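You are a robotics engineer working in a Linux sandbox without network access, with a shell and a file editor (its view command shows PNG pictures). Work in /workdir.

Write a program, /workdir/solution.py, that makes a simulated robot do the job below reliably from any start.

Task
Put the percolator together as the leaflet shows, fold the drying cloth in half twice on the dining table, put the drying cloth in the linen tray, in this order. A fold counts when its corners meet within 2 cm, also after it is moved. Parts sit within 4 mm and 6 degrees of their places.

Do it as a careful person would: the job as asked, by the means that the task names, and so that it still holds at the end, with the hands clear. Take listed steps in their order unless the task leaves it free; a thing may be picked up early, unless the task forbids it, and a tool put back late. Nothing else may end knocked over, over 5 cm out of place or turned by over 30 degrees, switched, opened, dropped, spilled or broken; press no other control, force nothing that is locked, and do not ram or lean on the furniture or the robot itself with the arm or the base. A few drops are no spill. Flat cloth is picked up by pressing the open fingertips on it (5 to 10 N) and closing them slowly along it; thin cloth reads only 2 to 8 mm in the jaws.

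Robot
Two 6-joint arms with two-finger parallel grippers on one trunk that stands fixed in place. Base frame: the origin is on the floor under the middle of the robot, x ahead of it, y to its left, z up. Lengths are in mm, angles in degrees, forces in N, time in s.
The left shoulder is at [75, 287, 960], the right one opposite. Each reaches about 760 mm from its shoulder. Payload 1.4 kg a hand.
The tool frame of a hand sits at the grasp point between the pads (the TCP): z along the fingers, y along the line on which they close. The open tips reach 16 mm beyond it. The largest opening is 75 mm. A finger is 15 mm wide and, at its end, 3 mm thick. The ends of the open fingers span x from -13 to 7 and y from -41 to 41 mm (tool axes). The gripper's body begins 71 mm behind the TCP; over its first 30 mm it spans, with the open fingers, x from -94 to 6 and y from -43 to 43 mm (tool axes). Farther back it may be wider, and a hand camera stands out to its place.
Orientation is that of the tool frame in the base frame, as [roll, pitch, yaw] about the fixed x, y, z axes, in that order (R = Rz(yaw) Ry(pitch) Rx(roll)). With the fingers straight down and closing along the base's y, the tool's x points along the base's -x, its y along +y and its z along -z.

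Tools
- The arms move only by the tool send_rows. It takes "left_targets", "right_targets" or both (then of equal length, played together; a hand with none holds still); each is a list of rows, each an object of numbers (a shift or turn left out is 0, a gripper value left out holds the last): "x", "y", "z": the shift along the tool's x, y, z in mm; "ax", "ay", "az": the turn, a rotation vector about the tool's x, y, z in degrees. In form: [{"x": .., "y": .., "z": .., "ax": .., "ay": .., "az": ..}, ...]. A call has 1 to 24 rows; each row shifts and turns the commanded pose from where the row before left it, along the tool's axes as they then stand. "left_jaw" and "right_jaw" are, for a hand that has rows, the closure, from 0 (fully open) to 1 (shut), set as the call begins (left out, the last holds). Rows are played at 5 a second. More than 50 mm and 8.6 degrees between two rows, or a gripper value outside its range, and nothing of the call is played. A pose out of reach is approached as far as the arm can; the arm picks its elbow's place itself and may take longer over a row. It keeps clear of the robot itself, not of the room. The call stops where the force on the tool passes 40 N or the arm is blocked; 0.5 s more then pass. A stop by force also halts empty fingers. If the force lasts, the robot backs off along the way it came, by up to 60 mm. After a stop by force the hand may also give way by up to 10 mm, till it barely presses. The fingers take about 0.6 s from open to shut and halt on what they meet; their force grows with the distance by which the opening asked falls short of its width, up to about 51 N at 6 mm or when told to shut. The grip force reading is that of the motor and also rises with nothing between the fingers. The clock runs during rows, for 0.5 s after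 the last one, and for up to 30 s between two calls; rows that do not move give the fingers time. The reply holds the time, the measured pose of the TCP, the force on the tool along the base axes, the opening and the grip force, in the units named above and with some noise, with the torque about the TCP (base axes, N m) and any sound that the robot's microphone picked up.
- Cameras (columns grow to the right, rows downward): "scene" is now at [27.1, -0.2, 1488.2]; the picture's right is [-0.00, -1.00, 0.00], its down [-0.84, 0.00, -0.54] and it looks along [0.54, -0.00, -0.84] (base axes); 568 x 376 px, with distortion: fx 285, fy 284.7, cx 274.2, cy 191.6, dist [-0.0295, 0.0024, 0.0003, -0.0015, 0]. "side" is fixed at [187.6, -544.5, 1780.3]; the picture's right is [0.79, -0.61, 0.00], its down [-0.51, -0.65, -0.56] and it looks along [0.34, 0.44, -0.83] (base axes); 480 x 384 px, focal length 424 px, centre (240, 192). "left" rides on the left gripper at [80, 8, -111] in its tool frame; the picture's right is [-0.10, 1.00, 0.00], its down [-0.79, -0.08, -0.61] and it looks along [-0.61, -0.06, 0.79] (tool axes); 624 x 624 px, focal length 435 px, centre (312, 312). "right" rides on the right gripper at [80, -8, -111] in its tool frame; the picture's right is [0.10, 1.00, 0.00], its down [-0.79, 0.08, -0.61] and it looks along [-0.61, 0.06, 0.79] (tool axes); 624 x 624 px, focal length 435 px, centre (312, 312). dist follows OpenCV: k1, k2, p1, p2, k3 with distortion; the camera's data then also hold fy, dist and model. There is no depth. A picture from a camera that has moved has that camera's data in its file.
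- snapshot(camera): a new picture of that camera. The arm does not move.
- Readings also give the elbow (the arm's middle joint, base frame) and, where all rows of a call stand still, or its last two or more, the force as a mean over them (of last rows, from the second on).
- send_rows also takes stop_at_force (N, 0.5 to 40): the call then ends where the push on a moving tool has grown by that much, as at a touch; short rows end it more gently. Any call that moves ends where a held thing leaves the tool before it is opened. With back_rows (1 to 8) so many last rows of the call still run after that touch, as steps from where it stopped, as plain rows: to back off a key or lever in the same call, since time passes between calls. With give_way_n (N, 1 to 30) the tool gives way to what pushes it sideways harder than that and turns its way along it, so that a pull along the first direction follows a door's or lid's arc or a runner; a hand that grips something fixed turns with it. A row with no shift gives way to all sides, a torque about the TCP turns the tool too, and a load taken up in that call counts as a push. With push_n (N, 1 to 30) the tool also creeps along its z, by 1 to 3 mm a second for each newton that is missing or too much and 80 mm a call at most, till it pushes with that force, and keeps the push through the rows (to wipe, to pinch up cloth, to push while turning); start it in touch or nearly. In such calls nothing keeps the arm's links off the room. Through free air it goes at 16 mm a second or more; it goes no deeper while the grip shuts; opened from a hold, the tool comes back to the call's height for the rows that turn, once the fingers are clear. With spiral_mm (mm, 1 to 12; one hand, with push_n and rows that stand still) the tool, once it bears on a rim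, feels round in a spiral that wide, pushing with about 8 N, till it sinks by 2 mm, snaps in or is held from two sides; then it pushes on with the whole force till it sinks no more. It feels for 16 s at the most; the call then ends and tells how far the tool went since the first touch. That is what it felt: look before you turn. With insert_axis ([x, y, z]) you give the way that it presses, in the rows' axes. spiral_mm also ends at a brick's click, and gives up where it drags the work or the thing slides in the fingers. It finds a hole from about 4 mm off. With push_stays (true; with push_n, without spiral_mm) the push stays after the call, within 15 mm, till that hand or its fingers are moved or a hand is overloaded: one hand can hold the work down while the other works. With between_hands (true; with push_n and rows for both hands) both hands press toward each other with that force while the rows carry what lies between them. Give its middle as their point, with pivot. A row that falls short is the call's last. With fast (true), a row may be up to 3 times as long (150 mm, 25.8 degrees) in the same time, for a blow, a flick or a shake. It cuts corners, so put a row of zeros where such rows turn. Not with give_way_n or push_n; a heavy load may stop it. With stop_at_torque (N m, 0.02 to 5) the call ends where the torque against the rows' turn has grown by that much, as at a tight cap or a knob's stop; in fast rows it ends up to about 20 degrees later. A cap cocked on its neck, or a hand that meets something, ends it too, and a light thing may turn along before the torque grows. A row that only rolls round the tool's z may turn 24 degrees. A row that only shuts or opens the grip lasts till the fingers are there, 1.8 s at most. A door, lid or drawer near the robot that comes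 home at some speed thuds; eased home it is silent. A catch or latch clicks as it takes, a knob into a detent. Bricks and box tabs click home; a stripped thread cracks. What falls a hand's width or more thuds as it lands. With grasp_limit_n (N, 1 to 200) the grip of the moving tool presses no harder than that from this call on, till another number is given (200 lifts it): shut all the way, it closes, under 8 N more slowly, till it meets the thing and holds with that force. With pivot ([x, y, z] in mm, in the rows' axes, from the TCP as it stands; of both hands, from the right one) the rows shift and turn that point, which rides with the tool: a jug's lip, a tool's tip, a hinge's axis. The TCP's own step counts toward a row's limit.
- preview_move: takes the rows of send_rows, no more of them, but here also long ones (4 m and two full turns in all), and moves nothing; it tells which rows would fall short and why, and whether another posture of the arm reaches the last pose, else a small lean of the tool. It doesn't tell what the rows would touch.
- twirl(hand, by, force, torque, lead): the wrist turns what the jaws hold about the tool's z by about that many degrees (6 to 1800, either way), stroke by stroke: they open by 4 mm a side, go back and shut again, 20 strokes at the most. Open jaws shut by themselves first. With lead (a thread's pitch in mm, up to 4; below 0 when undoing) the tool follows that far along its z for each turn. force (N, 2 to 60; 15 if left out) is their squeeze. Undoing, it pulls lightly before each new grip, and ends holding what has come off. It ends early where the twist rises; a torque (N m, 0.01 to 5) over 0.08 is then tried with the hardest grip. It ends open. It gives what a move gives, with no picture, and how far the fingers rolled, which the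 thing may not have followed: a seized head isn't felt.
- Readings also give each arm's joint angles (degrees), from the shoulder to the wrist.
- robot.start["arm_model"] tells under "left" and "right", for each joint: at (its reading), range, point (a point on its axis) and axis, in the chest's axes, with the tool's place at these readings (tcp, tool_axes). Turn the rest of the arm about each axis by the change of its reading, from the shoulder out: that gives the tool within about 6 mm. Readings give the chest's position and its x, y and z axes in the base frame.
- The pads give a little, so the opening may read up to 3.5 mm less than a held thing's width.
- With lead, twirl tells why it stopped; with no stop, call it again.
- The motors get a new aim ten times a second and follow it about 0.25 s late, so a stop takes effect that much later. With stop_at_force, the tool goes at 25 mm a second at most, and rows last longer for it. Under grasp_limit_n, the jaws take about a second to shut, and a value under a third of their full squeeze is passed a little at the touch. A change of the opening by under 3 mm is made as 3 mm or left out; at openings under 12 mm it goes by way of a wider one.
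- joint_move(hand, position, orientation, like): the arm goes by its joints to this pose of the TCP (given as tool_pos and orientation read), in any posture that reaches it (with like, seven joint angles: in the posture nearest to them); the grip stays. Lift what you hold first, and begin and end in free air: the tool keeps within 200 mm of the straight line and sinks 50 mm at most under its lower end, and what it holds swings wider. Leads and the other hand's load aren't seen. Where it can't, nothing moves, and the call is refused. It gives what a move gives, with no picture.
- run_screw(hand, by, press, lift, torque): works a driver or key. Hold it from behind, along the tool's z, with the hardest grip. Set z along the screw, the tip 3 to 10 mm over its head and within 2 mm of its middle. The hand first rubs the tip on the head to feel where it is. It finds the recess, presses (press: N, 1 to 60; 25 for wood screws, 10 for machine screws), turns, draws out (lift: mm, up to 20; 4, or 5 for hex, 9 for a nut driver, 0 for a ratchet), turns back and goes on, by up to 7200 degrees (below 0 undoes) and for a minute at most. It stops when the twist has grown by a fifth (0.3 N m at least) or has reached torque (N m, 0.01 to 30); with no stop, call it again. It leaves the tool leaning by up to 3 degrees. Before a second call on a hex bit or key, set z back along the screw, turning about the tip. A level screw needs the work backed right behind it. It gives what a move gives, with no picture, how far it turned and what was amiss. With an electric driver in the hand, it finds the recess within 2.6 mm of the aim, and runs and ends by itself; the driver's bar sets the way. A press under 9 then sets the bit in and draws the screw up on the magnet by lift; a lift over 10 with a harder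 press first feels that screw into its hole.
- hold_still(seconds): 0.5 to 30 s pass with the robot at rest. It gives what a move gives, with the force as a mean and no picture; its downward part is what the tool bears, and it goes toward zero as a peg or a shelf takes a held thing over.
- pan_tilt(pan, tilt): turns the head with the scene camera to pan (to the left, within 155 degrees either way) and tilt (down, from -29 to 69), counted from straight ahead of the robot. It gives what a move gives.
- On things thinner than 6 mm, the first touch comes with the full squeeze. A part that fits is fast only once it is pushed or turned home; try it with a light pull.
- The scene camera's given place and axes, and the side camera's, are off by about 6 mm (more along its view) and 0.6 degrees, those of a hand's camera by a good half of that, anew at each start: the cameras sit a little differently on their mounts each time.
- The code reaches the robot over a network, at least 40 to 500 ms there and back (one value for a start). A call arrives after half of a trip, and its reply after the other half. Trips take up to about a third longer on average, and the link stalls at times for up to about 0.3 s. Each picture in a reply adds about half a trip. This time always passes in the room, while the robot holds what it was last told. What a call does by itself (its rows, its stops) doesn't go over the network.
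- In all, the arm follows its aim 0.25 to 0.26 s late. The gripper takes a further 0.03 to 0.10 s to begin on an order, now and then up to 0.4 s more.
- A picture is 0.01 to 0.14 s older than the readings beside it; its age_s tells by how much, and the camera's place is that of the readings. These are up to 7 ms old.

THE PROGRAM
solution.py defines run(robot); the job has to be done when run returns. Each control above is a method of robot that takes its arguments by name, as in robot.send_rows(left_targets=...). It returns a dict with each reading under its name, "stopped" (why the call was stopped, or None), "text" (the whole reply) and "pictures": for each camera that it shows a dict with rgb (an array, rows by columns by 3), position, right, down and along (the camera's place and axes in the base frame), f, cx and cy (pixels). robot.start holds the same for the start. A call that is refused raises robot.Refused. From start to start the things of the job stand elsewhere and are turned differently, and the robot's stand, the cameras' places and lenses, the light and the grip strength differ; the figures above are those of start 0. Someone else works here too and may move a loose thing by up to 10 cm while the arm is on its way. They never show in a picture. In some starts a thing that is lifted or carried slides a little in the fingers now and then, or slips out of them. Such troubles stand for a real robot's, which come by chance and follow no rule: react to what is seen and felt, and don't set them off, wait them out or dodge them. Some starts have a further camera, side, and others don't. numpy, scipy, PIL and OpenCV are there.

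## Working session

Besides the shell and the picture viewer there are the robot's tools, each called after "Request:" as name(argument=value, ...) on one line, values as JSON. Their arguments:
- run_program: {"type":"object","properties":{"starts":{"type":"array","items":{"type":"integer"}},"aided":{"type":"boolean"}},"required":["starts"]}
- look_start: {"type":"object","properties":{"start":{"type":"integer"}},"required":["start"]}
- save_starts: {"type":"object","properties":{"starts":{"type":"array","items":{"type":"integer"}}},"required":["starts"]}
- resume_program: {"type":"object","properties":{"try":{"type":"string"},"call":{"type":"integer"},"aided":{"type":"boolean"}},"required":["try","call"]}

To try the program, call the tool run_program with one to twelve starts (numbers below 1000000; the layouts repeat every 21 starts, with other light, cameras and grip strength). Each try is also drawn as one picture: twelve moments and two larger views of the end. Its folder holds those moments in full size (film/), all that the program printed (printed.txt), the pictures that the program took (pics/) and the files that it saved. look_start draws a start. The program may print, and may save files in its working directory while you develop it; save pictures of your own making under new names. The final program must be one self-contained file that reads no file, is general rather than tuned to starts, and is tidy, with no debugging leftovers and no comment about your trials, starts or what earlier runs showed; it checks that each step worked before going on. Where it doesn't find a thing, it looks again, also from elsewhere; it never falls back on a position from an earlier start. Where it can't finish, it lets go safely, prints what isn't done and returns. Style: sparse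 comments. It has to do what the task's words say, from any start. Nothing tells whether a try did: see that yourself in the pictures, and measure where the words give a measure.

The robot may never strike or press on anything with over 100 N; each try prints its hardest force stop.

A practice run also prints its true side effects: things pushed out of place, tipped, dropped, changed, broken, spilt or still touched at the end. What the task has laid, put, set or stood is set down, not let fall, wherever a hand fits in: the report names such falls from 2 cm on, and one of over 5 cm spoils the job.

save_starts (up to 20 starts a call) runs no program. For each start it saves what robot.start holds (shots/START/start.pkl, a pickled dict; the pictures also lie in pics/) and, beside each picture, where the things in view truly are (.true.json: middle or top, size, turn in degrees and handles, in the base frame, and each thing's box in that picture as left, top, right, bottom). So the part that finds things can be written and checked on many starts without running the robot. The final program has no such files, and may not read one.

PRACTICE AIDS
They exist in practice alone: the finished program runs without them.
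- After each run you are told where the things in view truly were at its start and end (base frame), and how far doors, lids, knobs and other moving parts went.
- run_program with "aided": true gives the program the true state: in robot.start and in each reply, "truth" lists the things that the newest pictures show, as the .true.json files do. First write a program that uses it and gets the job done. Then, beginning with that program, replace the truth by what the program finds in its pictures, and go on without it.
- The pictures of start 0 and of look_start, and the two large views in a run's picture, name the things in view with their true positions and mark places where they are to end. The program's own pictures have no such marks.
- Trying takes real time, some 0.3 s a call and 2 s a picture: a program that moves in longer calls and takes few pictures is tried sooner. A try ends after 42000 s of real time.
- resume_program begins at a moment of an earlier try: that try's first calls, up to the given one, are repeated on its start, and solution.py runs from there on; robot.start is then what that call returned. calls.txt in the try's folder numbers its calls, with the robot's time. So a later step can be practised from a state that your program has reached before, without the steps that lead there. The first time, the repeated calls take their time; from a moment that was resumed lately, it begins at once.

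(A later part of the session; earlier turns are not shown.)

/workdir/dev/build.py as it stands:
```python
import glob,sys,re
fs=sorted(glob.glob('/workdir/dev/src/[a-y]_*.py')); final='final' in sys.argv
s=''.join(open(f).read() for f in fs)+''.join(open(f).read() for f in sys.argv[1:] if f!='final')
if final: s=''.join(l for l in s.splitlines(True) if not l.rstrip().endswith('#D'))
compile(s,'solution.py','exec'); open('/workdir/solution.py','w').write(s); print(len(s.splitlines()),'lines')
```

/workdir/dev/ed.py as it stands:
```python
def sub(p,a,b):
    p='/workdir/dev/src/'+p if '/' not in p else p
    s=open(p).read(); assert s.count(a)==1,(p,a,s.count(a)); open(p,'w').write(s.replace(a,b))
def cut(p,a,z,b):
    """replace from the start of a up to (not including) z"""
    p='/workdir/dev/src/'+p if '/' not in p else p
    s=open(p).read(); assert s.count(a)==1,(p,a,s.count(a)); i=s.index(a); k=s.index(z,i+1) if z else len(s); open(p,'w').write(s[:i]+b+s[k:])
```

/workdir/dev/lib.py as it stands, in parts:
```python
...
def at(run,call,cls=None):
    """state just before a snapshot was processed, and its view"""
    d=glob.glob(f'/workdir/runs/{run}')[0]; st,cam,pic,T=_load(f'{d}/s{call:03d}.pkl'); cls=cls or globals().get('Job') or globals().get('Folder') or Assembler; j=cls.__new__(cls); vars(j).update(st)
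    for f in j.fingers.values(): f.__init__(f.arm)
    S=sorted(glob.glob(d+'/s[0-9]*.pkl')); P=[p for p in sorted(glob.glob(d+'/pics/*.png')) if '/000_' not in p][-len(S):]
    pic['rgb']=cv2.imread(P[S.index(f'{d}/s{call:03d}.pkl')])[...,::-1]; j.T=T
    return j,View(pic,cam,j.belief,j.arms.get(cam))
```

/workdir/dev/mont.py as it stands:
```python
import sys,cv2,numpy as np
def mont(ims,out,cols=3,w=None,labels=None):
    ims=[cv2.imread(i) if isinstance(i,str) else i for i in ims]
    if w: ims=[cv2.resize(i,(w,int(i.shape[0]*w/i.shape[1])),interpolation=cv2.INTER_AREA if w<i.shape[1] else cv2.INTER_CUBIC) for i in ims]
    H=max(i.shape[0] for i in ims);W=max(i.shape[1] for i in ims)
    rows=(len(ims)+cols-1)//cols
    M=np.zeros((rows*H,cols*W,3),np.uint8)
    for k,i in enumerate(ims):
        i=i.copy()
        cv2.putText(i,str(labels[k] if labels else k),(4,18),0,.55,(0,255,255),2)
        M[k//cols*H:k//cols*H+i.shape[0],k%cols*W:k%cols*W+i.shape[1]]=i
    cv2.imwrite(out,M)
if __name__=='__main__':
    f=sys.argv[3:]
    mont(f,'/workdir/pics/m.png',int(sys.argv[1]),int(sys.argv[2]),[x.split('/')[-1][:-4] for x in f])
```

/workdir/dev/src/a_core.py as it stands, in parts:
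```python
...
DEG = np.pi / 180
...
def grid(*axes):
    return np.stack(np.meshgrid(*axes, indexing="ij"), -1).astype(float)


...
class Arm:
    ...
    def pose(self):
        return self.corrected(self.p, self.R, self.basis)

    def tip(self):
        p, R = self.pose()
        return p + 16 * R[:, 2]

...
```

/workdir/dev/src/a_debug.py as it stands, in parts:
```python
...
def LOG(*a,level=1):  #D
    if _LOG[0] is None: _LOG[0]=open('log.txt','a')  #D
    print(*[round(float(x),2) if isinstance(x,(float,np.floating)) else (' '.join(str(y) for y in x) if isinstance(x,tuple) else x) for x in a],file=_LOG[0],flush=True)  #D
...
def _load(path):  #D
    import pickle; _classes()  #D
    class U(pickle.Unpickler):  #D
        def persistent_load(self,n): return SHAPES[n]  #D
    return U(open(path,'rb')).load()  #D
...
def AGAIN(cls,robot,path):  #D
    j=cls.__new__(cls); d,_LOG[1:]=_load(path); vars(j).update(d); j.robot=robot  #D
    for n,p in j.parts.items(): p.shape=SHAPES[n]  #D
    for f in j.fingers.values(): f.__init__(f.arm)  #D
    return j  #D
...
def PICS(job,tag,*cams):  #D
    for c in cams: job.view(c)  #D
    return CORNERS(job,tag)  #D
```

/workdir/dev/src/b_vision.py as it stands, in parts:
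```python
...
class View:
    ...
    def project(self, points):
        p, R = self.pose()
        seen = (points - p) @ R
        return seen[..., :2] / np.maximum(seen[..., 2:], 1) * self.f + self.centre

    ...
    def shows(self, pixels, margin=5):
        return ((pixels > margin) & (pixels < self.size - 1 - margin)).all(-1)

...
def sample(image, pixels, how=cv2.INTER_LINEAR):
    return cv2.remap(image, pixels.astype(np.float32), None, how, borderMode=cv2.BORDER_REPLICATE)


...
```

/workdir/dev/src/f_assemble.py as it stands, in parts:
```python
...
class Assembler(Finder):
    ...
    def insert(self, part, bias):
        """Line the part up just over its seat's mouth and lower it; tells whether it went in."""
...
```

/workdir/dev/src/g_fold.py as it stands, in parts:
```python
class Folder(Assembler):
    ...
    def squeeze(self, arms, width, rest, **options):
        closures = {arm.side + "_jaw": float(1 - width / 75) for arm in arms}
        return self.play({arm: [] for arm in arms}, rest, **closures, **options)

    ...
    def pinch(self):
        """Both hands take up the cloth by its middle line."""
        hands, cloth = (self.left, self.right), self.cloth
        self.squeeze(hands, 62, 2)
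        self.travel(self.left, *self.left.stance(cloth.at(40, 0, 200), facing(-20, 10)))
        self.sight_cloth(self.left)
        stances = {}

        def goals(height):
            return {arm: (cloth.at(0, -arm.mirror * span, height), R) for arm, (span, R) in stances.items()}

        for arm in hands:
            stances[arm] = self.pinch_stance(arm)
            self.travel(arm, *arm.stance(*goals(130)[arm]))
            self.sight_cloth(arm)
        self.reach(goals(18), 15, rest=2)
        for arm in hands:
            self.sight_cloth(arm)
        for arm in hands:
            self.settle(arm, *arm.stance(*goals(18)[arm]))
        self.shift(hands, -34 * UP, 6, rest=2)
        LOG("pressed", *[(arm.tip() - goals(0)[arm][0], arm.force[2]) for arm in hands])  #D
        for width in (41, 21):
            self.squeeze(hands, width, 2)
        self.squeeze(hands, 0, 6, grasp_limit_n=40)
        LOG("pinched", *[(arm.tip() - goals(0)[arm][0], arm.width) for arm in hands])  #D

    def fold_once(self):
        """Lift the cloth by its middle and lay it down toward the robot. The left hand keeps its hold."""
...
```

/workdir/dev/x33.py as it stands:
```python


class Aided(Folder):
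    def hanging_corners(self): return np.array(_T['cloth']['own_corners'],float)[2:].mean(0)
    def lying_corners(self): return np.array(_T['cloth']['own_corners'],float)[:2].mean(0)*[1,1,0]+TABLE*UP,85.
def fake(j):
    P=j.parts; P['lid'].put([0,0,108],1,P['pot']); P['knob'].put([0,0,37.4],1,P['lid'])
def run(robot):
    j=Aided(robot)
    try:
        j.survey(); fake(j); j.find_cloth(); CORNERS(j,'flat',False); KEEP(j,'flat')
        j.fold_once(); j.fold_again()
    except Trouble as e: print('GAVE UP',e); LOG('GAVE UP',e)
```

```bash
cd /workdir; for s in 0 2 11 12 13 16; do echo "== $s"; grep -E "^cloth|  cloth|^pinch|pressed|CORNERS|STOP|SHORT|GAVE|RESYNC" runs/093_start$s/log.txt | grep -v "'lay', 1[0-9][0-9]\|lay 1[0-9][0-9]\|lay 82\|in clamp" | cut -c1-230 | head -${N:-22}; done
```

```text
== 0
cloth 481.45391845703125 41.38482666015625 397.6351318359375 272.1161804199219 0.82 [477.15  35.12  -0.04]
CORNERS 21 flat [[339, -155, 1], [619, -165, 1], [641, 237, 1], [359, 247, 1]] spread 495 L [191. 519. 253.] 47.8 R [ 192. -519.  253.] 48.2
  cloth left 1.0 [477.99  35.14] -2.49
pinch left 156.0 0.0 0.0 50.0 0.0
  cloth left 1.0 [479.32  35.02] -2.54
pinch right 156.0 0.0 0.0 20.65 0.0
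  cloth right 0.94 [479.15  35.91] -2.59
  cloth left 1.0 [480.2   35.96] -2.65
  cloth right 0.97 [480.26  36.56] -2.66
pressed [ 1.62  0.29 -1.44] 5.5 [3.03 0.75 0.52] 5.8
pinched [ 5.64 -2.11 -1.3 ] 2.0 [4.01 0.64 0.01] 0.0
CORNERS 44 fold1 [[351, -136, 1], [632, -134, 1], [572, 262, 1], [420, 261, 1]] spread 455 L [490. 193.  67.] 2.0 R [ 475. -121.   67.] 0.0
CORNERS 46 fold1 [[354, -90, 1], [632, -85, 1], [506, 243, 15], [496, 229, 12]] spread 366 L [491. 193. 135.] 2.0 R [ 477. -120.  139.] 0.0
CORNERS 48 fold1 [[354, -25, 1], [626, -68, 1], [550, 273, 20], [541, 265, 17]] spread 357 L [537. 223. 140.] 2.0 R [539. -90. 138.] 0.0
CORNERS 50 fold1 [[354, -26, 1], [628, -64, 1], [512, 277, 1], [491, 276, 1]] spread 367 L [468. 224. 102.] 2.0 R [467. -92. 101.] 0.0
CORNERS 52 fold1 [[355, -27, 1], [624, -29, 1], [495, 272, 2], [486, 273, 1]] spread 332 L [369. 223.   9.] 2.0 R [368. -91.   6.] 0.0
CORNERS 57 strip [[355, -27, 1], [624, -29, 1], [495, 272, 2], [486, 273, 1]] spread 332 L [368. 224.   9.] 2.0 R [ 253. -342.  234.] 19.0
CORNERS 59 turn [[356, -31, 1], [620, -15, 1], [439, 275, 1], [428, 269, 1]] spread 343 L [377. 222.  98.] 2.0 R [ 253. -342.  234.] 19.0
CORNERS 61 turn [[345, -31, 1], [600, 58, 1], [457, 252, 57], [453, 253, 54]] spread 309 L [408. 223. 176.] 2.0 R [ 253. -342.  234.] 19.0
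CORNERS 63 turn [[332, 1, 1], [595, 58, 1], [505, 198, 69], [505, 201, 65]] spread 272 L [438. 204. 180.] 2.0 R [ 253. -342.  234.] 19.0
CORNERS 65 turn [[330, 14, 1], [594, 57, 1], [500, 138, 65], [504, 133, 62]] spread 267 L [452. 184. 173.] 2.0 R [ 253. -342.  234.] 19.0
CORNERS 67 turn [[330, 14, 1], [594, 57, 1], [486, 112, 83], [488, 105, 81]] spread 267 L [454. 184. 181.] 2.0 R [ 253. -342.  234.] 19.0
== 2
cloth 364.6431579589844 45.085845947265625 275.6488342285156 403.9115295410156 0.91 [360.61  39.21  -0.01]
CORNERS 23 flat [[226, -164, 1], [508, -166, 1], [517, 237, 1], [235, 239, 1]] spread 495 L [192. 523. 255.] 48.0 R [ 191. -519.  253.] 48.0
  cloth left 0.99 [361.33  38.65] -0.84
pinch left 156.0 0.0 0.0 49.59 0.0
  cloth left 0.96 [363.05  37.58] -0.89
pinch right 156.0 0.0 0.0 32.2 0.0
  cloth right 0.99 [362.91  38.01] -0.85
  cloth left 1.0 [364.03  37.83] -0.91
  cloth right 0.97 [364.02  38.15] -0.9
pressed [ 2.26 -0.41 -1.28] 10.6 [0.73 1.   0.62] 10.2
pinched [ 5.08 -5.1  -1.41] 2.1 [1.93 0.11 0.23] 2.1
CORNERS 47 fold1 [[273, -163, 1], [452, -166, 1], [462, 237, 1], [297, 239, 1]] spread 442 L [370. 191.  69.] 2.1 R [ 360. -118.   66.] 2.1
CORNERS 49 fold1 [[363, -168, 14], [380, -161, 14], [378, 239, 18], [370, 233, 15]] spread 407 L [369. 190. 138.] 2.1 R [ 362. -118.  136.] 2.1
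CORNERS 51 fold1 [[494, -137, 15], [516, -129, 14], [521, 268, 23], [502, 262, 22]] spread 406 L [514. 220. 142.] 2.1 R [514. -88. 138.] 2.1
CORNERS 53 fold1 [[495, -139, 1], [501, -133, 1], [502, 268, 1], [493, 264, 1]] spread 407 L [444. 221. 101.] 2.1 R [446. -88. 101.] 2.1
CORNERS 55 fold1 [[470, -138, 1], [475, -132, 3], [474, 269, 3], [469, 265, 1]] spread 407 L [345. 222.   8.] 2.1 R [348. -88.   7.] 2.1
CORNERS 60 strip [[470, -138, 1], [475, -132, 3], [474, 269, 3], [469, 265, 1]] spread 407 L [346. 221.   8.] 2.1 R [ 255. -340.  234.] 19.2
CORNERS 62 turn [[465, -105, 1], [469, -99, 3], [392, 286, 1], [383, 285, 1]] spread 399 L [354. 221.  98.] 2.1 R [ 255. -340.  234.] 19.2
CORNERS 64 turn [[452, -31, 1], [456, -24, 3], [441, 238, 58], [440, 241, 56]] spread 278 L [385. 222. 176.] 2.1 R [ 255. -340.  234.] 19.2
CORNERS 66 turn [[443, -25, 1], [448, -19, 3], [476, 175, 67], [480, 174, 65]] spread 213 L [415. 203. 181.] 2.1 R [ 255. -340.  234.] 19.2
CORNERS 68 turn [[441, -24, 1], [446, -18, 3], [459, 123, 61], [462, 120, 58]] spread 160 L [429. 182. 173.] 2.1 R [ 255. -340.  234.] 19.2
CORNERS 70 turn [[441, -24, 1], [446, -18, 3], [436, 97, 82], [438, 92, 83]] spread 146 L [430. 183. 182.] 2.1 R [ 255. -340.  234.] 19.2
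== 11
cloth 398.5786437988281 -11.494766235351562 283.933349609375 404.6704406738281 0.8 [396.27 -16.12   0.07]
CORNERS 24 flat [[270, -227, 1], [551, -206, 1], [525, 196, 1], [245, 174, 1]] spread 494 L [190. 519. 254.] 48.3 R [ 192. -520.  255.] 48.5
  cloth left 1.0 [396.18 -16.53] 3.95
pinch left 156.0 0.0 -5.0 39.03 2.5
  cloth left 1.0 [396.56 -16.97] 4.0
pinch right 156.0 0.0 -5.0 19.57 2.5
  cloth right 0.96 [396.6  -16.41] 3.97
  cloth left 1.0 [396.37 -16.25] 3.99
  cloth right 0.97 [396.3  -15.85] 3.99
pressed [ 3.1  -3.79 -1.23] 9.5 [1.84 0.43 0.09] 8.7
pinched [ 9.64 -8.89 -0.77] 2.1 [ 3.57 -1.52  0.05] 2.1
CORNERS 45 fold1 [[318, -228, 1], [492, -216, 1], [476, 186, 1], [306, 174, 1]] spread 443 L [392. 132.  67.] 2.1 R [ 407. -176.   66.] 2.1
CORNERS 47 fold1 [[388, -226, 19], [404, -203, 12], [394, 182, 18], [384, 176, 16]] spread 408 L [393. 132. 136.] 2.1 R [ 408. -175.  138.] 2.1
CORNERS 49 fold1 [[491, -193, 22], [522, -174, 17], [531, 211, 26], [522, 206, 22]] spread 406 L [514. 162. 142.] 2.1 R [ 512. -146.  140.] 2.1
CORNERS 51 fold1 [[475, -195, 1], [484, -186, 1], [485, 213, 1], [478, 207, 1]] spread 408 L [446. 163. 104.] 2.1 R [ 443. -146.  103.] 2.1
CORNERS 53 fold1 [[441, -199, 1], [460, -190, 1], [467, 210, 2], [459, 203, 1]] spread 410 L [351. 160.  12.] 2.1 R [ 348. -144.   11.] 2.1
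CORNERS 58 strip [[439, -200, 1], [460, -190, 1], [468, 209, 2], [459, 202, 1]] spread 410 L [350. 160.  12.] 2.1 R [ 253. -397.  234.] 19.1
CORNERS 60 turn [[438, -172, 1], [458, -161, 1], [395, 227, 1], [386, 224, 1]] spread 401 L [359. 160.  99.] 2.1 R [ 253. -397.  234.] 19.1
CORNERS 62 turn [[427, -104, 1], [448, -93, 1], [455, 172, 64], [432, 202, 60]] spread 312 L [391. 161. 176.] 2.1 R [ 253. -397.  234.] 19.1
CORNERS 64 turn [[417, -94, 1], [439, -85, 1], [482, 102, 74], [482, 122, 68]] spread 235 L [421. 140. 181.] 2.1 R [ 253. -397.  234.] 19.1
CORNERS 66 turn [[416, -92, 1], [438, -84, 1], [451, 49, 67], [467, 61, 60]] spread 172 L [435. 120. 173.] 2.1 R [ 253. -397.  235.] 19.1
CORNERS 68 turn [[416, -92, 1], [438, -84, 1], [427, 36, 85], [449, 31, 85]] spread 153 L [435. 120. 181.] 2.1 R [ 253. -397.  235.] 19.1
== 12
cloth 417.25634765625 118.16635131835938 256.8438415527344 403.8011169433594 0.76 [404.43 111.9    0.01]
CORNERS 25 flat [[275, -86, 4], [555, -76, 1], [547, 327, 1], [266, 317, 1]] spread 495 L [191. 521. 254.] 48.0 R [ 192. -520.  254.] 48.2
  cloth left 1.0 [405.19 112.57] 0.56
pinch left 156.0 0.0 0.0 50.0 0.0
  cloth left 0.97 [406.63 110.89] 0.71
pinch right 156.0 0.0 -5.0 11.56 4.7
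  cloth right 0.98 [406.45 111.29] 0.66
  cloth left 1.0 [407.39 111.07] 0.59
  cloth right 0.97 [407.16 111.32] 0.58
pressed [ 2.31 -0.24 -0.7 ] 10.5 [ 1.18  0.74 -0.34] 7.4
pinched [ 5.92 -3.13 -0.98] 2.0 [ 2.03 -0.85 -0.42] 2.0
CORNERS 44 fold1 [[325, -86, 1], [501, -78, 1], [492, 325, 1], [322, 317, 1]] spread 444 L [408. 265.  67.] 2.0 R [409. -49.  66.] 2.0
CORNERS 46 fold1 [[399, -84, 13], [427, -73, 12], [414, 323, 18], [402, 317, 14]] spread 407 L [409. 264. 137.] 2.0 R [411. -48. 136.] 2.0
CORNERS 48 fold1 [[497, -50, 13], [531, -42, 20], [518, 350, 22], [517, 346, 17]] spread 401 L [512. 293. 141.] 2.0 R [515. -16. 141.] 2.0
CORNERS 50 fold1 [[494, -56, 1], [497, -49, 3], [493, 352, 1], [487, 348, 1]] spread 408 L [444. 294. 102.] 2.0 R [446. -17. 102.] 2.0
CORNERS 52 fold1 [[472, -54, 1], [475, -48, 3], [461, 353, 3], [457, 348, 1]] spread 407 L [345. 294.   9.] 2.0 R [347. -17.   7.] 2.0
CORNERS 57 strip [[472, -54, 1], [475, -48, 3], [461, 353, 3], [457, 348, 1]] spread 407 L [344. 295.   9.] 2.0 R [ 253. -269.  234.] 19.2
CORNERS 59 turn [[465, -19, 1], [468, -13, 3], [383, 370, 1], [376, 371, 1]] spread 400 L [352. 295.  98.] 2.0 R [ 253. -269.  234.] 19.2
CORNERS 61 turn [[450, 51, 1], [453, 57, 3], [435, 320, 57], [430, 324, 53]] spread 279 L [384. 295. 174.] 2.0 R [ 253. -269.  234.] 19.2
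CORNERS 63 turn [[441, 56, 1], [444, 62, 3], [467, 257, 66], [468, 261, 61]] spread 215 L [413. 275. 179.] 2.0 R [ 253. -269.  234.] 19.2
CORNERS 65 turn [[440, 57, 1], [443, 62, 3], [452, 202, 63], [456, 204, 58]] spread 158 L [428. 254. 173.] 2.0 R [ 253. -269.  234.] 19.2
CORNERS 67 turn [[440, 57, 1], [443, 62, 3], [423, 180, 84], [428, 177, 81]] spread 149 L [428. 254. 183.] 2.0 R [ 253. -269.  234.] 19.2
== 13
cloth 443.8140563964844 -81.62376403808594 406.1216125488281 274.7645263671875 0.77 [438.14 -86.29  -0.04]
CORNERS 26 flat [[284, -280, 1], [564, -290, 1], [586, 112, 1], [304, 122, 1]] spread 495 L [190. 519. 255.] 48.1 R [ 193. -523.  255.] 47.8
  cloth left 1.0 [437.65 -86.12] -2.19
pinch left 156.0 -5.0 0.0 43.2 4.0
  cloth left 1.0 [438.49 -85.6 ] -2.27
pinch right 156.0 0.0 -10.0 18.87 5.0
  cloth right 0.99 [438.36 -85.3 ] -2.41
  cloth left 1.0 [439.21 -85.2 ] -2.44
  cloth right 0.98 [439.32 -84.91] -2.43
pressed [ 0.8  -0.36 -1.81] 5.6 [ 1.35 -0.79  1.86] 8.6
pinched [ 3.97 -4.53 -1.87] 2.1 [ 2.74 -3.34  1.7 ] 2.1
CORNERS 49 fold1 [[337, -286, 1], [505, -288, 1], [530, 114, 1], [364, 116, 1]] spread 444 L [449.  68.  67.] 2.1 R [ 436. -243.   67.] 2.1
CORNERS 51 fold1 [[404, -283, 12], [425, -261, 8], [447, 115, 17], [447, 107, 15]] spread 400 L [450.  67. 137.] 2.1 R [ 435. -244.  136.] 2.1
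CORNERS 53 fold1 [[487, -256, 15], [503, -235, 11], [514, 142, 21], [506, 134, 18]] spread 399 L [518.  96. 140.] 2.1 R [ 521. -216.  139.] 2.1
CORNERS 55 fold1 [[490, -260, 1], [498, -243, 1], [490, 146, 1], [482, 140, 1]] spread 406 L [452.  96. 104.] 2.1 R [ 453. -215.  101.] 2.1
CORNERS 57 fold1 [[463, -261, 1], [471, -246, 3], [467, 146, 3], [461, 141, 1]] spread 407 L [353.  97.  10.] 2.1 R [ 355. -214.   10.] 2.1
CORNERS 62 strip [[464, -260, 1], [471, -246, 3], [467, 146, 3], [460, 141, 1]] spread 406 L [352.  99.  10.] 2.1 R [ 253. -467.  232.] 19.0
CORNERS 64 turn [[458, -226, 1], [464, -211, 3], [391, 169, 1], [380, 163, 1]] spread 401 L [360. 100.  97.] 2.1 R [ 253. -467.  232.] 19.0
CORNERS 66 turn [[444, -162, 1], [450, -147, 3], [433, 105, 56], [425, 126, 53]] spread 293 L [393. 100. 175.] 2.1 R [ 253. -467.  232.] 19.0
CORNERS 68 turn [[441, -160, 1], [448, -145, 3], [463, 49, 68], [467, 55, 64]] spread 226 L [422.  80. 181.] 2.1 R [ 253. -467.  232.] 19.0
CORNERS 70 turn [[440, -159, 1], [447, -144, 3], [446, 8, 59], [454, 8, 54]] spread 177 L [436.  60. 172.] 2.1 R [ 253. -467.  232.] 19.0
CORNERS 72 turn [[437, -157, 1], [445, -143, 3], [425, -10, 76], [433, -17, 75]] spread 165 L [436.  58. 181.] 2.1 R [ 253. -467.  233.] 19.0
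== 16
cloth 505.2927551269531 -34.53498840332031 276.3367614746094 394.2229309082031 0.82 [503.67 -42.32   0.09]
CORNERS 27 flat [[378, -241, 1], [657, -215, 1], [626, 186, 1], [346, 160, 1]] spread 494 L [190. 522. 252.] 48.1 R [ 192. -519.  255.] 47.9
  cloth left 1.0 [503.1  -41.85] 5.31
pinch left 156.0 0.0 0.0 34.37 0.0
  cloth left 1.0 [502.95 -41.15] 5.21
pinch right 148.0 0.0 -10.0 12.38 7.4
  cloth right 0.86 [502.92 -39.3 ] 5.12
  cloth left 1.0 [502.54 -38.81] 5.15
  cloth right 0.93 [502.46 -36.35] 5.19
pressed [ 2.76 -0.59 -2.28] 5.4 [0.51 0.26 1.37] 6.4
pinched [ 4.16 -3.03 -2.3 ] 2.1 [-1.87 -2.46  1.24] 0.0
CORNERS 52 fold1 [[391, -223, 1], [661, -187, 1], [556, 200, 1], [406, 180, 1]] spread 454 L [491. 118.  66.] 2.1 R [ 515. -189.   67.] 0.0
CORNERS 54 fold1 [[383, -176, 1], [657, -136, 1], [485, 175, 17], [478, 173, 15]] spread 366 L [491. 119. 136.] 2.1 R [ 515. -188.  139.] 0.0
CORNERS 56 fold1 [[376, -106, 1], [650, -128, 1], [542, 205, 21], [534, 202, 20]] spread 353 L [549. 149. 140.] 2.1 R [ 549. -161.  141.] 0.0
CORNERS 58 fold1 [[376, -107, 1], [651, -121, 1], [522, 208, 1], [514, 205, 1]] spread 354 L [478. 149. 101.] 2.1 R [ 479. -160.  102.] 0.0
CORNERS 60 fold1 [[376, -107, 1], [642, -83, 1], [494, 215, 3], [491, 210, 1]] spread 343 L [380. 149.   8.] 2.1 R [ 380. -161.    8.] 0.0
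CORNERS 65 strip [[376, -107, 1], [642, -83, 1], [494, 215, 3], [491, 210, 1]] spread 343 L [378. 149.   9.] 2.1 R [ 255. -410.  234.] 18.9
CORNERS 67 turn [[376, -113, 1], [638, -68, 1], [429, 218, 1], [427, 213, 1]] spread 354 L [388. 148.  98.] 2.1 R [ 255. -410.  234.] 18.9
CORNERS 69 turn [[356, -95, 1], [610, -2, 1], [454, 185, 57], [460, 190, 56]] spread 308 L [419. 148. 176.] 2.1 R [ 255. -410.  234.] 18.9
CORNERS 71 turn [[351, -75, 1], [605, 2, 1], [508, 123, 67], [516, 120, 67]] spread 265 L [448. 130. 179.] 2.1 R [ 255. -410.  234.] 18.9
CORNERS 73 turn [[349, -67, 1], [605, 2, 1], [489, 64, 58], [490, 57, 57]] spread 265 L [464. 110. 172.] 2.1 R [ 255. -410.  234.] 18.9
CORNERS 75 turn [[349, -67, 1], [604, 2, 1], [480, 37, 80], [480, 30, 80]] spread 264 L [464. 110. 180.] 2.1 R [ 255. -410.  234.] 18.9
```

```bash
cd /workdir && sed -n 30,46p runs/093_start0/calls.txt | cut -c1-250; ls runs/093_start0 | grep -v "^s0\|^s1\|^v" ; grep -B12 -A6 "^pressed" runs/093_start0/log.txt | cut -c1-220
```

```text
30 61.9 s send_rows
31 62.3 s snapshot
32 63.0 s snapshot
33 64.6 s send_rows
34 65.8 s send_rows
35 67.2 s send_rows
36 68.4 s send_rows
37 69.8 s send_rows
38 71.1 s send_rows
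39 73.5 s send_rows
40 79.6 s send_rows
41 81.5 s send_rows
42 88.4 s send_rows
43 90.2 s send_rows
44 90.6 s snapshot
45 92.5 s send_rows
46 92.9 s snapshot
calls.txt
film
film.png
k120_folded.pkl
k21_flat.pkl
k69_turned.pkl
log.txt
pics
printed.txt
solution.py
   t 61.9 l [488.1 190.4 786.5] [ 2.  -1.4  2.5] [-0.7 -0.3  0.2] 62.0 r [ 472.1 -119.4  787.5] [-0.   0.5  3.5] [ 0.7  0.4 -1.1] 62.2
  cloth left 1.0 [480.2   35.96] -2.65
  v31 left cloth:1.00
  cloth right 0.97 [480.26  36.56] -2.66
  v32 right cloth:0.97
   t 64.6 l [486.7 191.9 782.2] [ 0.3 -0.9  1.1] [-0.4  0.1 -0.1] 62.0
   t 65.8 l [487.7 192.8 784.7] [ 0.5 -0.4  1.9] [ 0.  -0.3 -0.2] 62.0
   t 67.2 r [ 471.4 -120.   782.2] [-1.7 -0.   1.5] [-2.  -0.7  1.3] 62.2
   t 68.4 r [ 474.1 -119.3  782.9] [-0.5 -0.1  0.5] [0.  0.1 0.6] 62.2
   t 69.8 r [ 472.8 -119.   782.4] [-0.8  0.2 -1.1] [-2.  -1.3  0.6] 62.2
   t 71.1 r [ 472.5 -120.1  782.6] [-1.2 -0.7 -2.5] [-1.1 -1.2  0. ] 62.2
   t 73.5 l [489.1 192.8 764.6] [ 1.9 -0.5 15.7] [-1.4  0.6  5.5] 62.0 r [ 475.9 -118.6  766.5] [ 2.2  1.  15.4] [-0.2  0.1  5.8] 62.2
pressed [ 1.62  0.29 -1.44] 5.5 [3.03 0.75 0.52] 5.8
   t 79.6 l [490.  191.3 764.9] [ 2.8 -2.  16. ] [-1.7  1.1  6.2] 39.2 r [ 475.2 -118.8  766.2] [ 1.5  0.8 15.1] [-1.3 -0.6  5.6] 41.4
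   t 81.5 l [490.2 191.1 764.9] [ 3.  -2.2 16. ] [-1.4  1.7  5.8] 19.8 r [ 474.9 -119.   766.1] [ 1.2  0.6 15. ] [-0.5 -0.7  4.9] 19.2
   t 88.4 l [492.9 190.7 764.7] [ 5.8 -2.6 15.8] [-0.1  0.8  5.9] 2.0 r [ 476.8 -118.6  766. ] [ 3.1  1.  14.9] [-0.9 -1.4  5.2] 0.0
pinched [ 5.64 -2.11 -1.3 ] 2.0 [4.01 0.64 0.01] 0.0
   t 90.2 l [490.2 192.9 832.7] [-3.1 -0.4 -3.3] [-0.1  0.1 -0.9] 2.0 r [ 475.3 -121.1  832.9] [-1.5  0.6 -3.2] [-0.3  0.   0.1] 0.0
CORNERS 44 fold1 [[351, -136, 1], [632, -134, 1], [572, 262, 1], [420, 261, 1]] spread 455 L [490. 193.  67.] 2.0 R [ 475. -121.   67.] 0.0
```

```bash
cd /workdir && python3 - <<'E'
import sys; sys.path.insert(0,'dev')
from ed import *
sub('g_fold.py','''        LOG("pressed", *[(arm.tip() - goals(0)[arm][0], arm.force[2]) for arm in hands])  #D
        for width in (41, 21):
            self.squeeze(hands, width, 2)
''','''        LOG("pressed", *[(arm.tip() - goals(0)[arm][0], arm.force[2], "tilt", round(arm.pose()[1][2, 1] / DEG, 1)) for arm in hands])  #D
        for width in (41, 21):
            self.squeeze(hands, width, 2)
            PICS(self, ("closing", width), "left", "right")  #D
''')
sub('g_fold.py','''        LOG("pinched", *[(arm.tip() - goals(0)[arm][0], arm.width) for arm in hands])  #D
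''','''        LOG("pinched", *[(arm.tip() - goals(0)[arm][0], arm.width) for arm in hands])  #D
        PICS(self, "pinched", "left", "right")  #D
''')
E
cat > dev/x34.py <<'E'


def run(robot):
    j=AGAIN(Folder,robot,'/workdir/runs/093_start0/k21_flat.pkl'); j.pinch()
E
python3 dev/build.py dev/x34.py
```

```text
1671 lines
```

Request:
resume_program(try="093_start0", call=21, aided=true)

```text
start 0: the program ran to its end; ended at 85 s after 29 calls; force stops 0; side effects: drying towel is still touched; picture: runs/094_start0/film.png
truly, at the start (base frame, mm): coffee pot middle [544.0, -252.0, 807.0], turned 20.0 degrees; pump stem middle [502.0, -402.0, 815.0], turned -65.0 degrees; copper spring middle [732.0, -223.0, 760.0], turned 150.0 degrees; coffee filter cup middle [314.0, -327.0, 770.0], turned -10.0 degrees; spreader plate middle [393.0, -233.0, 757.0], turned -92.0 degrees; coffee pot lid middle [647.0, -412.0, 773.0], turned -112.0 degrees; amber knob middle [399.0, -338.0, 765.0], turned 63.0 degrees; drying cloth middle [493.0, 45.0, 751.0], its own corners [[339.0, -155.0, 751.0], [619.0, -165.0, 751.0], [641.0, 237.0, 751.0], [359.0, 247.0, 751.0]], 100% lying open; dining table top [571.0, 30.0, 750.0], turned -90.0 degrees; linen tray top [539.0, 421.0, 757.0], turned -98.0 degrees
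truly, at the end (base frame, mm): coffee pot middle [544.0, -252.0, 807.0], turned 20.0 degrees; pump stem middle [502.0, -402.0, 815.0], turned -65.0 degrees; copper spring middle [732.0, -223.0, 760.0], turned 150.0 degrees; coffee filter cup middle [314.0, -327.0, 770.0], turned -10.0 degrees; spreader plate middle [393.0, -233.0, 757.0], turned -92.0 degrees; coffee pot lid middle [647.0, -412.0, 773.0], turned -112.0 degrees; amber knob middle [399.0, -338.0, 765.0], turned 63.0 degrees; drying cloth middle [494.0, 44.0, 752.0], its own corners [[360.0, -158.0, 751.0], [599.0, -165.0, 751.0], [623.0, 236.0, 751.0], [382.0, 244.0, 751.0]], 90% lying open; dining table top [571.0, 30.0, 750.0], turned -90.0 degrees; linen tray top [539.0, 421.0, 757.0], turned -98.0 degrees; linen tray middle [539.0, 421.0, 765.0], turned -98.0 degrees; leaflet middle [771.0, 33.0, 883.0], turned -88.0 degrees
```

```bash
cd /workdir; grep -E "^pinch|pressed|CORNERS" runs/094_start0/log.txt | cut -c1-220; ls runs/094_start0/pics | grep png | tail -12; cd runs/094_start0/pics; python3 ../../../dev/mont.py 3 520 $(ls *left.png | tail -3) $(ls *right.png | tail -3)
```

```text
pinch left 156.0 0.0 0.0 50.0 0.0
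pinch right 156.0 0.0 0.0 20.67 0.0
pressed [ 0.74 -1.39 -1.13] 6.9 tilt -0.3 [ 0.36 -0.13  0.25] 6.3 tilt -0.1
CORNERS 42 closing 41 [[349, -156, 1], [610, -165, 1], [632, 236, 1], [370, 246, 1]] spread 483 L [487. 192.  -1.] 39.8 R [ 472. -120.    0.] 41.6
CORNERS 46 closing 21 [[360, -157, 1], [603, -164, 1], [621, 237, 1], [382, 245, 1]] spread 473 L [488. 191.  -1.] 19.2 R [ 473. -120.   -0.] 19.2
pinched [ 4.51 -3.34 -1.27] 2.0 [ 2.25 -0.54 -0.24] 2.0
CORNERS 50 pinched [[360, -158, 1], [599, -165, 1], [623, 236, 1], [382, 244, 1]] spread 474 L [491. 190.  -1.] 2.0 R [ 475. -120.   -0.] 2.0
039_right.png
042_left.png
043_right.png
053_left.png
054_right.png
055_scene.png
057_left.png
058_right.png
059_scene.png
061_left.png
062_right.png
063_scene.png
```

View /workdir/pics/m.png

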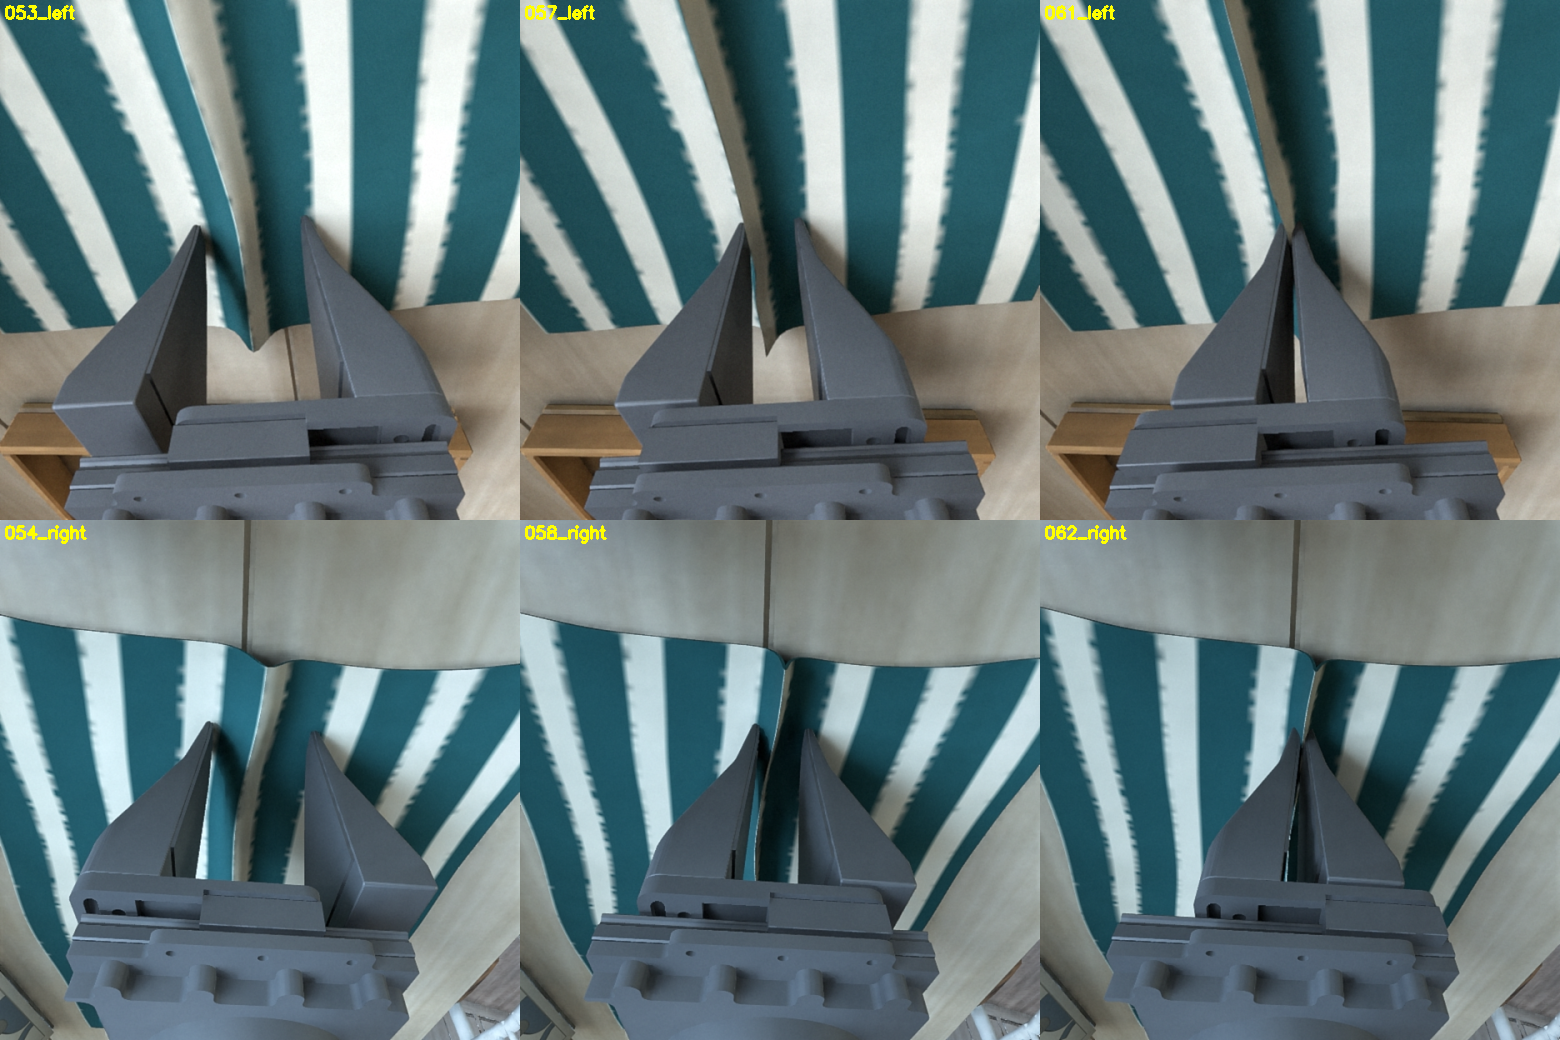

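```bash
cd /workdir/dev && cat > q2.py <<'E'
# ortho views: q2.py cols size x0 x1 y0 y1 run:call ...   (relative to L tip if x0 starts with 'r')
from lib import *
Aided=Folder
import lib; lib.Aided=type('Aided',(Folder,),{})
def ortho(v,x0,x1,y0,y1,z=752,k=2):
    P=grid(np.arange(x1,x0,-1/k),np.arange(y1,y0,-1/k),[z])[:,:,0]; px=v.project(P)
    return np.uint8(sample(v.rgb,px,cv2.INTER_CUBIC)*v.shows(px,0)[...,None])[...,::-1].copy()
def call_of(run,tag,cam,nth=0):
    d=glob.glob(f'/workdir/runs/{run}')[0]; c=[int(l.split()[1]) for l in open(d+'/log.txt') if l.startswith('CORNERS') and ' '.join(l.split()[2:]).startswith(tag)][nth]
    for k in range(c,c-4,-1):
        if _load(f'{d}/s{k:03d}.pkl')[1]==cam: return k
if __name__=='__main__':
    cols,size,x0,x1,y0,y1=map(int,sys.argv[1:7]); ims=[]; labs=[]
    for a in sys.argv[7:]:
        run,tag,cam,*n=a.split(':'); j,v=at(run,call_of(run,tag,cam,*map(int,n)))
        if x0==x1: ims.append(v.rgb[::-1,::-1,::-1] if v.arm else v.rgb[...,::-1])
        else:
            o=j.left.tip(); ims.append(ortho(v,o[0]+x0,o[0]+x1,o[1]+y0,o[1]+y1))
        labs.append(a[4:])
    mont(ims,'/workdir/pics/m.png',cols,size,labs)
E
python3 q2.py 4 400 -120 200 -400 100 093_start{2,11,12,13}:strip:scene 093_start{2,11,12,13}:turned:scene 093_start{2,11,12,13}:turned:left 093_start{2,11,12,13}:folded:left
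```

```text
Traceback (most recent call last):
  File "/workdir/dev/q2.py", line 15, in <module>
    run,tag,cam,*n=a.split(':'); j,v=at(run,call_of(run,tag,cam,*map(int,n)))
                                            ~~~~~~~^^^^^^^^^^^^^^^^^^^^^^^^^
  File "/workdir/dev/q2.py", line 11, in call_of
    if _load(f'{d}/s{k:03d}.pkl')[1]==cam: return k
       ^^^^^
NameError: name '_load' is not defined. Did you mean: 'float'?
```

View /workdir/pics/m.png

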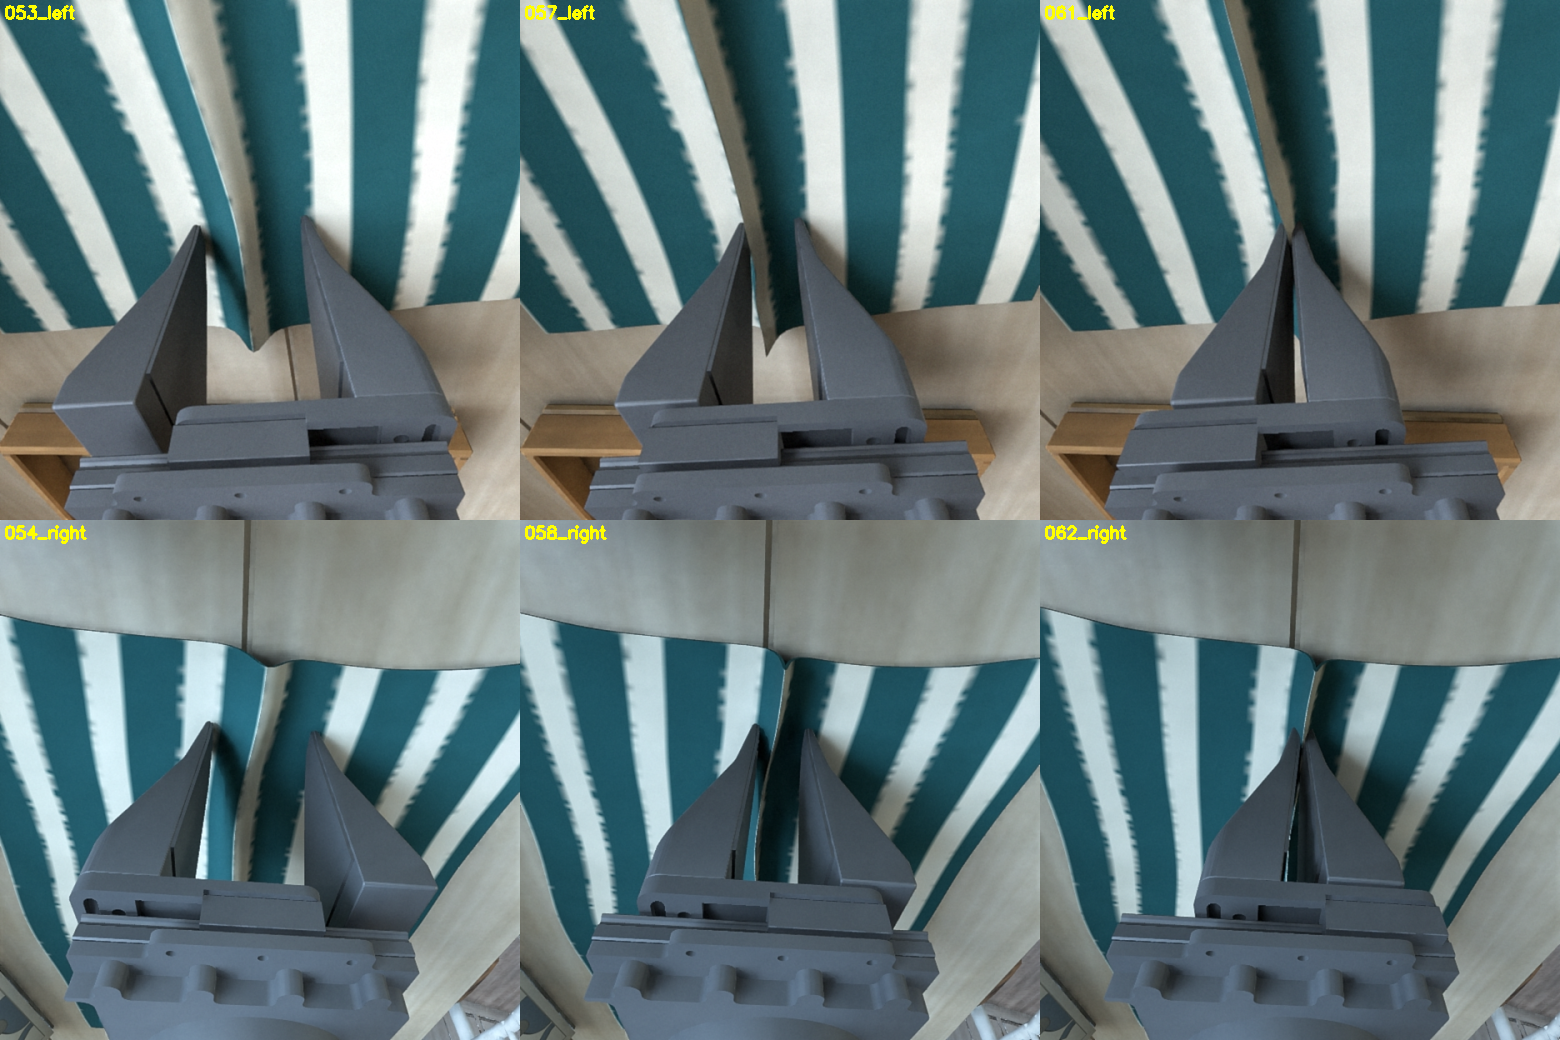

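```bash
cd /workdir/dev && sed -i 's/^Aided=Folder/from lib import _load/' q2.py && python3 q2.py 4 400 -120 200 -400 100 093_start{2,11,12,13}:strip:scene 093_start{2,11,12,13}:turned:scene 093_start{2,11,12,13}:turned:left 093_start{2,11,12,13}:folded:left
```

```text
(no output)
```

View /workdir/pics/m.png

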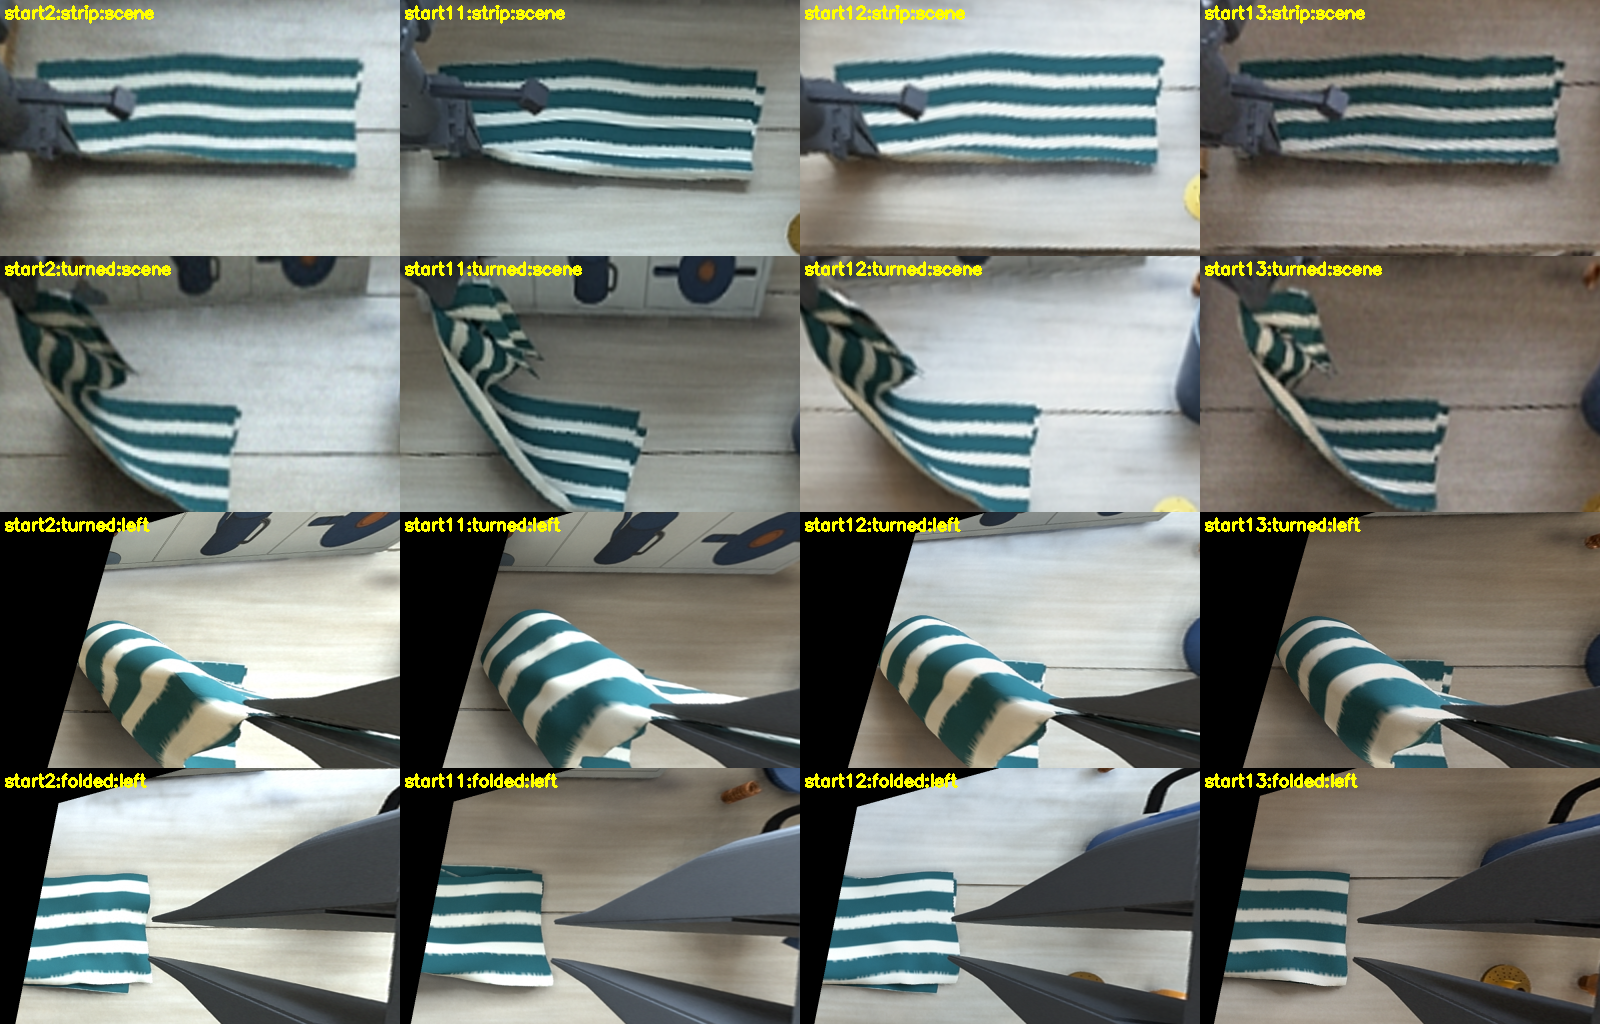

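```bash
cd /workdir/dev && python3 q2.py 5 390 0 0 0 0 093_start{2,13}:{"before clamp:right","in clamp:right","clamped:right","lay 155:right","lay 150:right","lay 155:left","lay 150:left","lay 82:left","lay 16:left","left off:left"}
```

```text
(no output)
```

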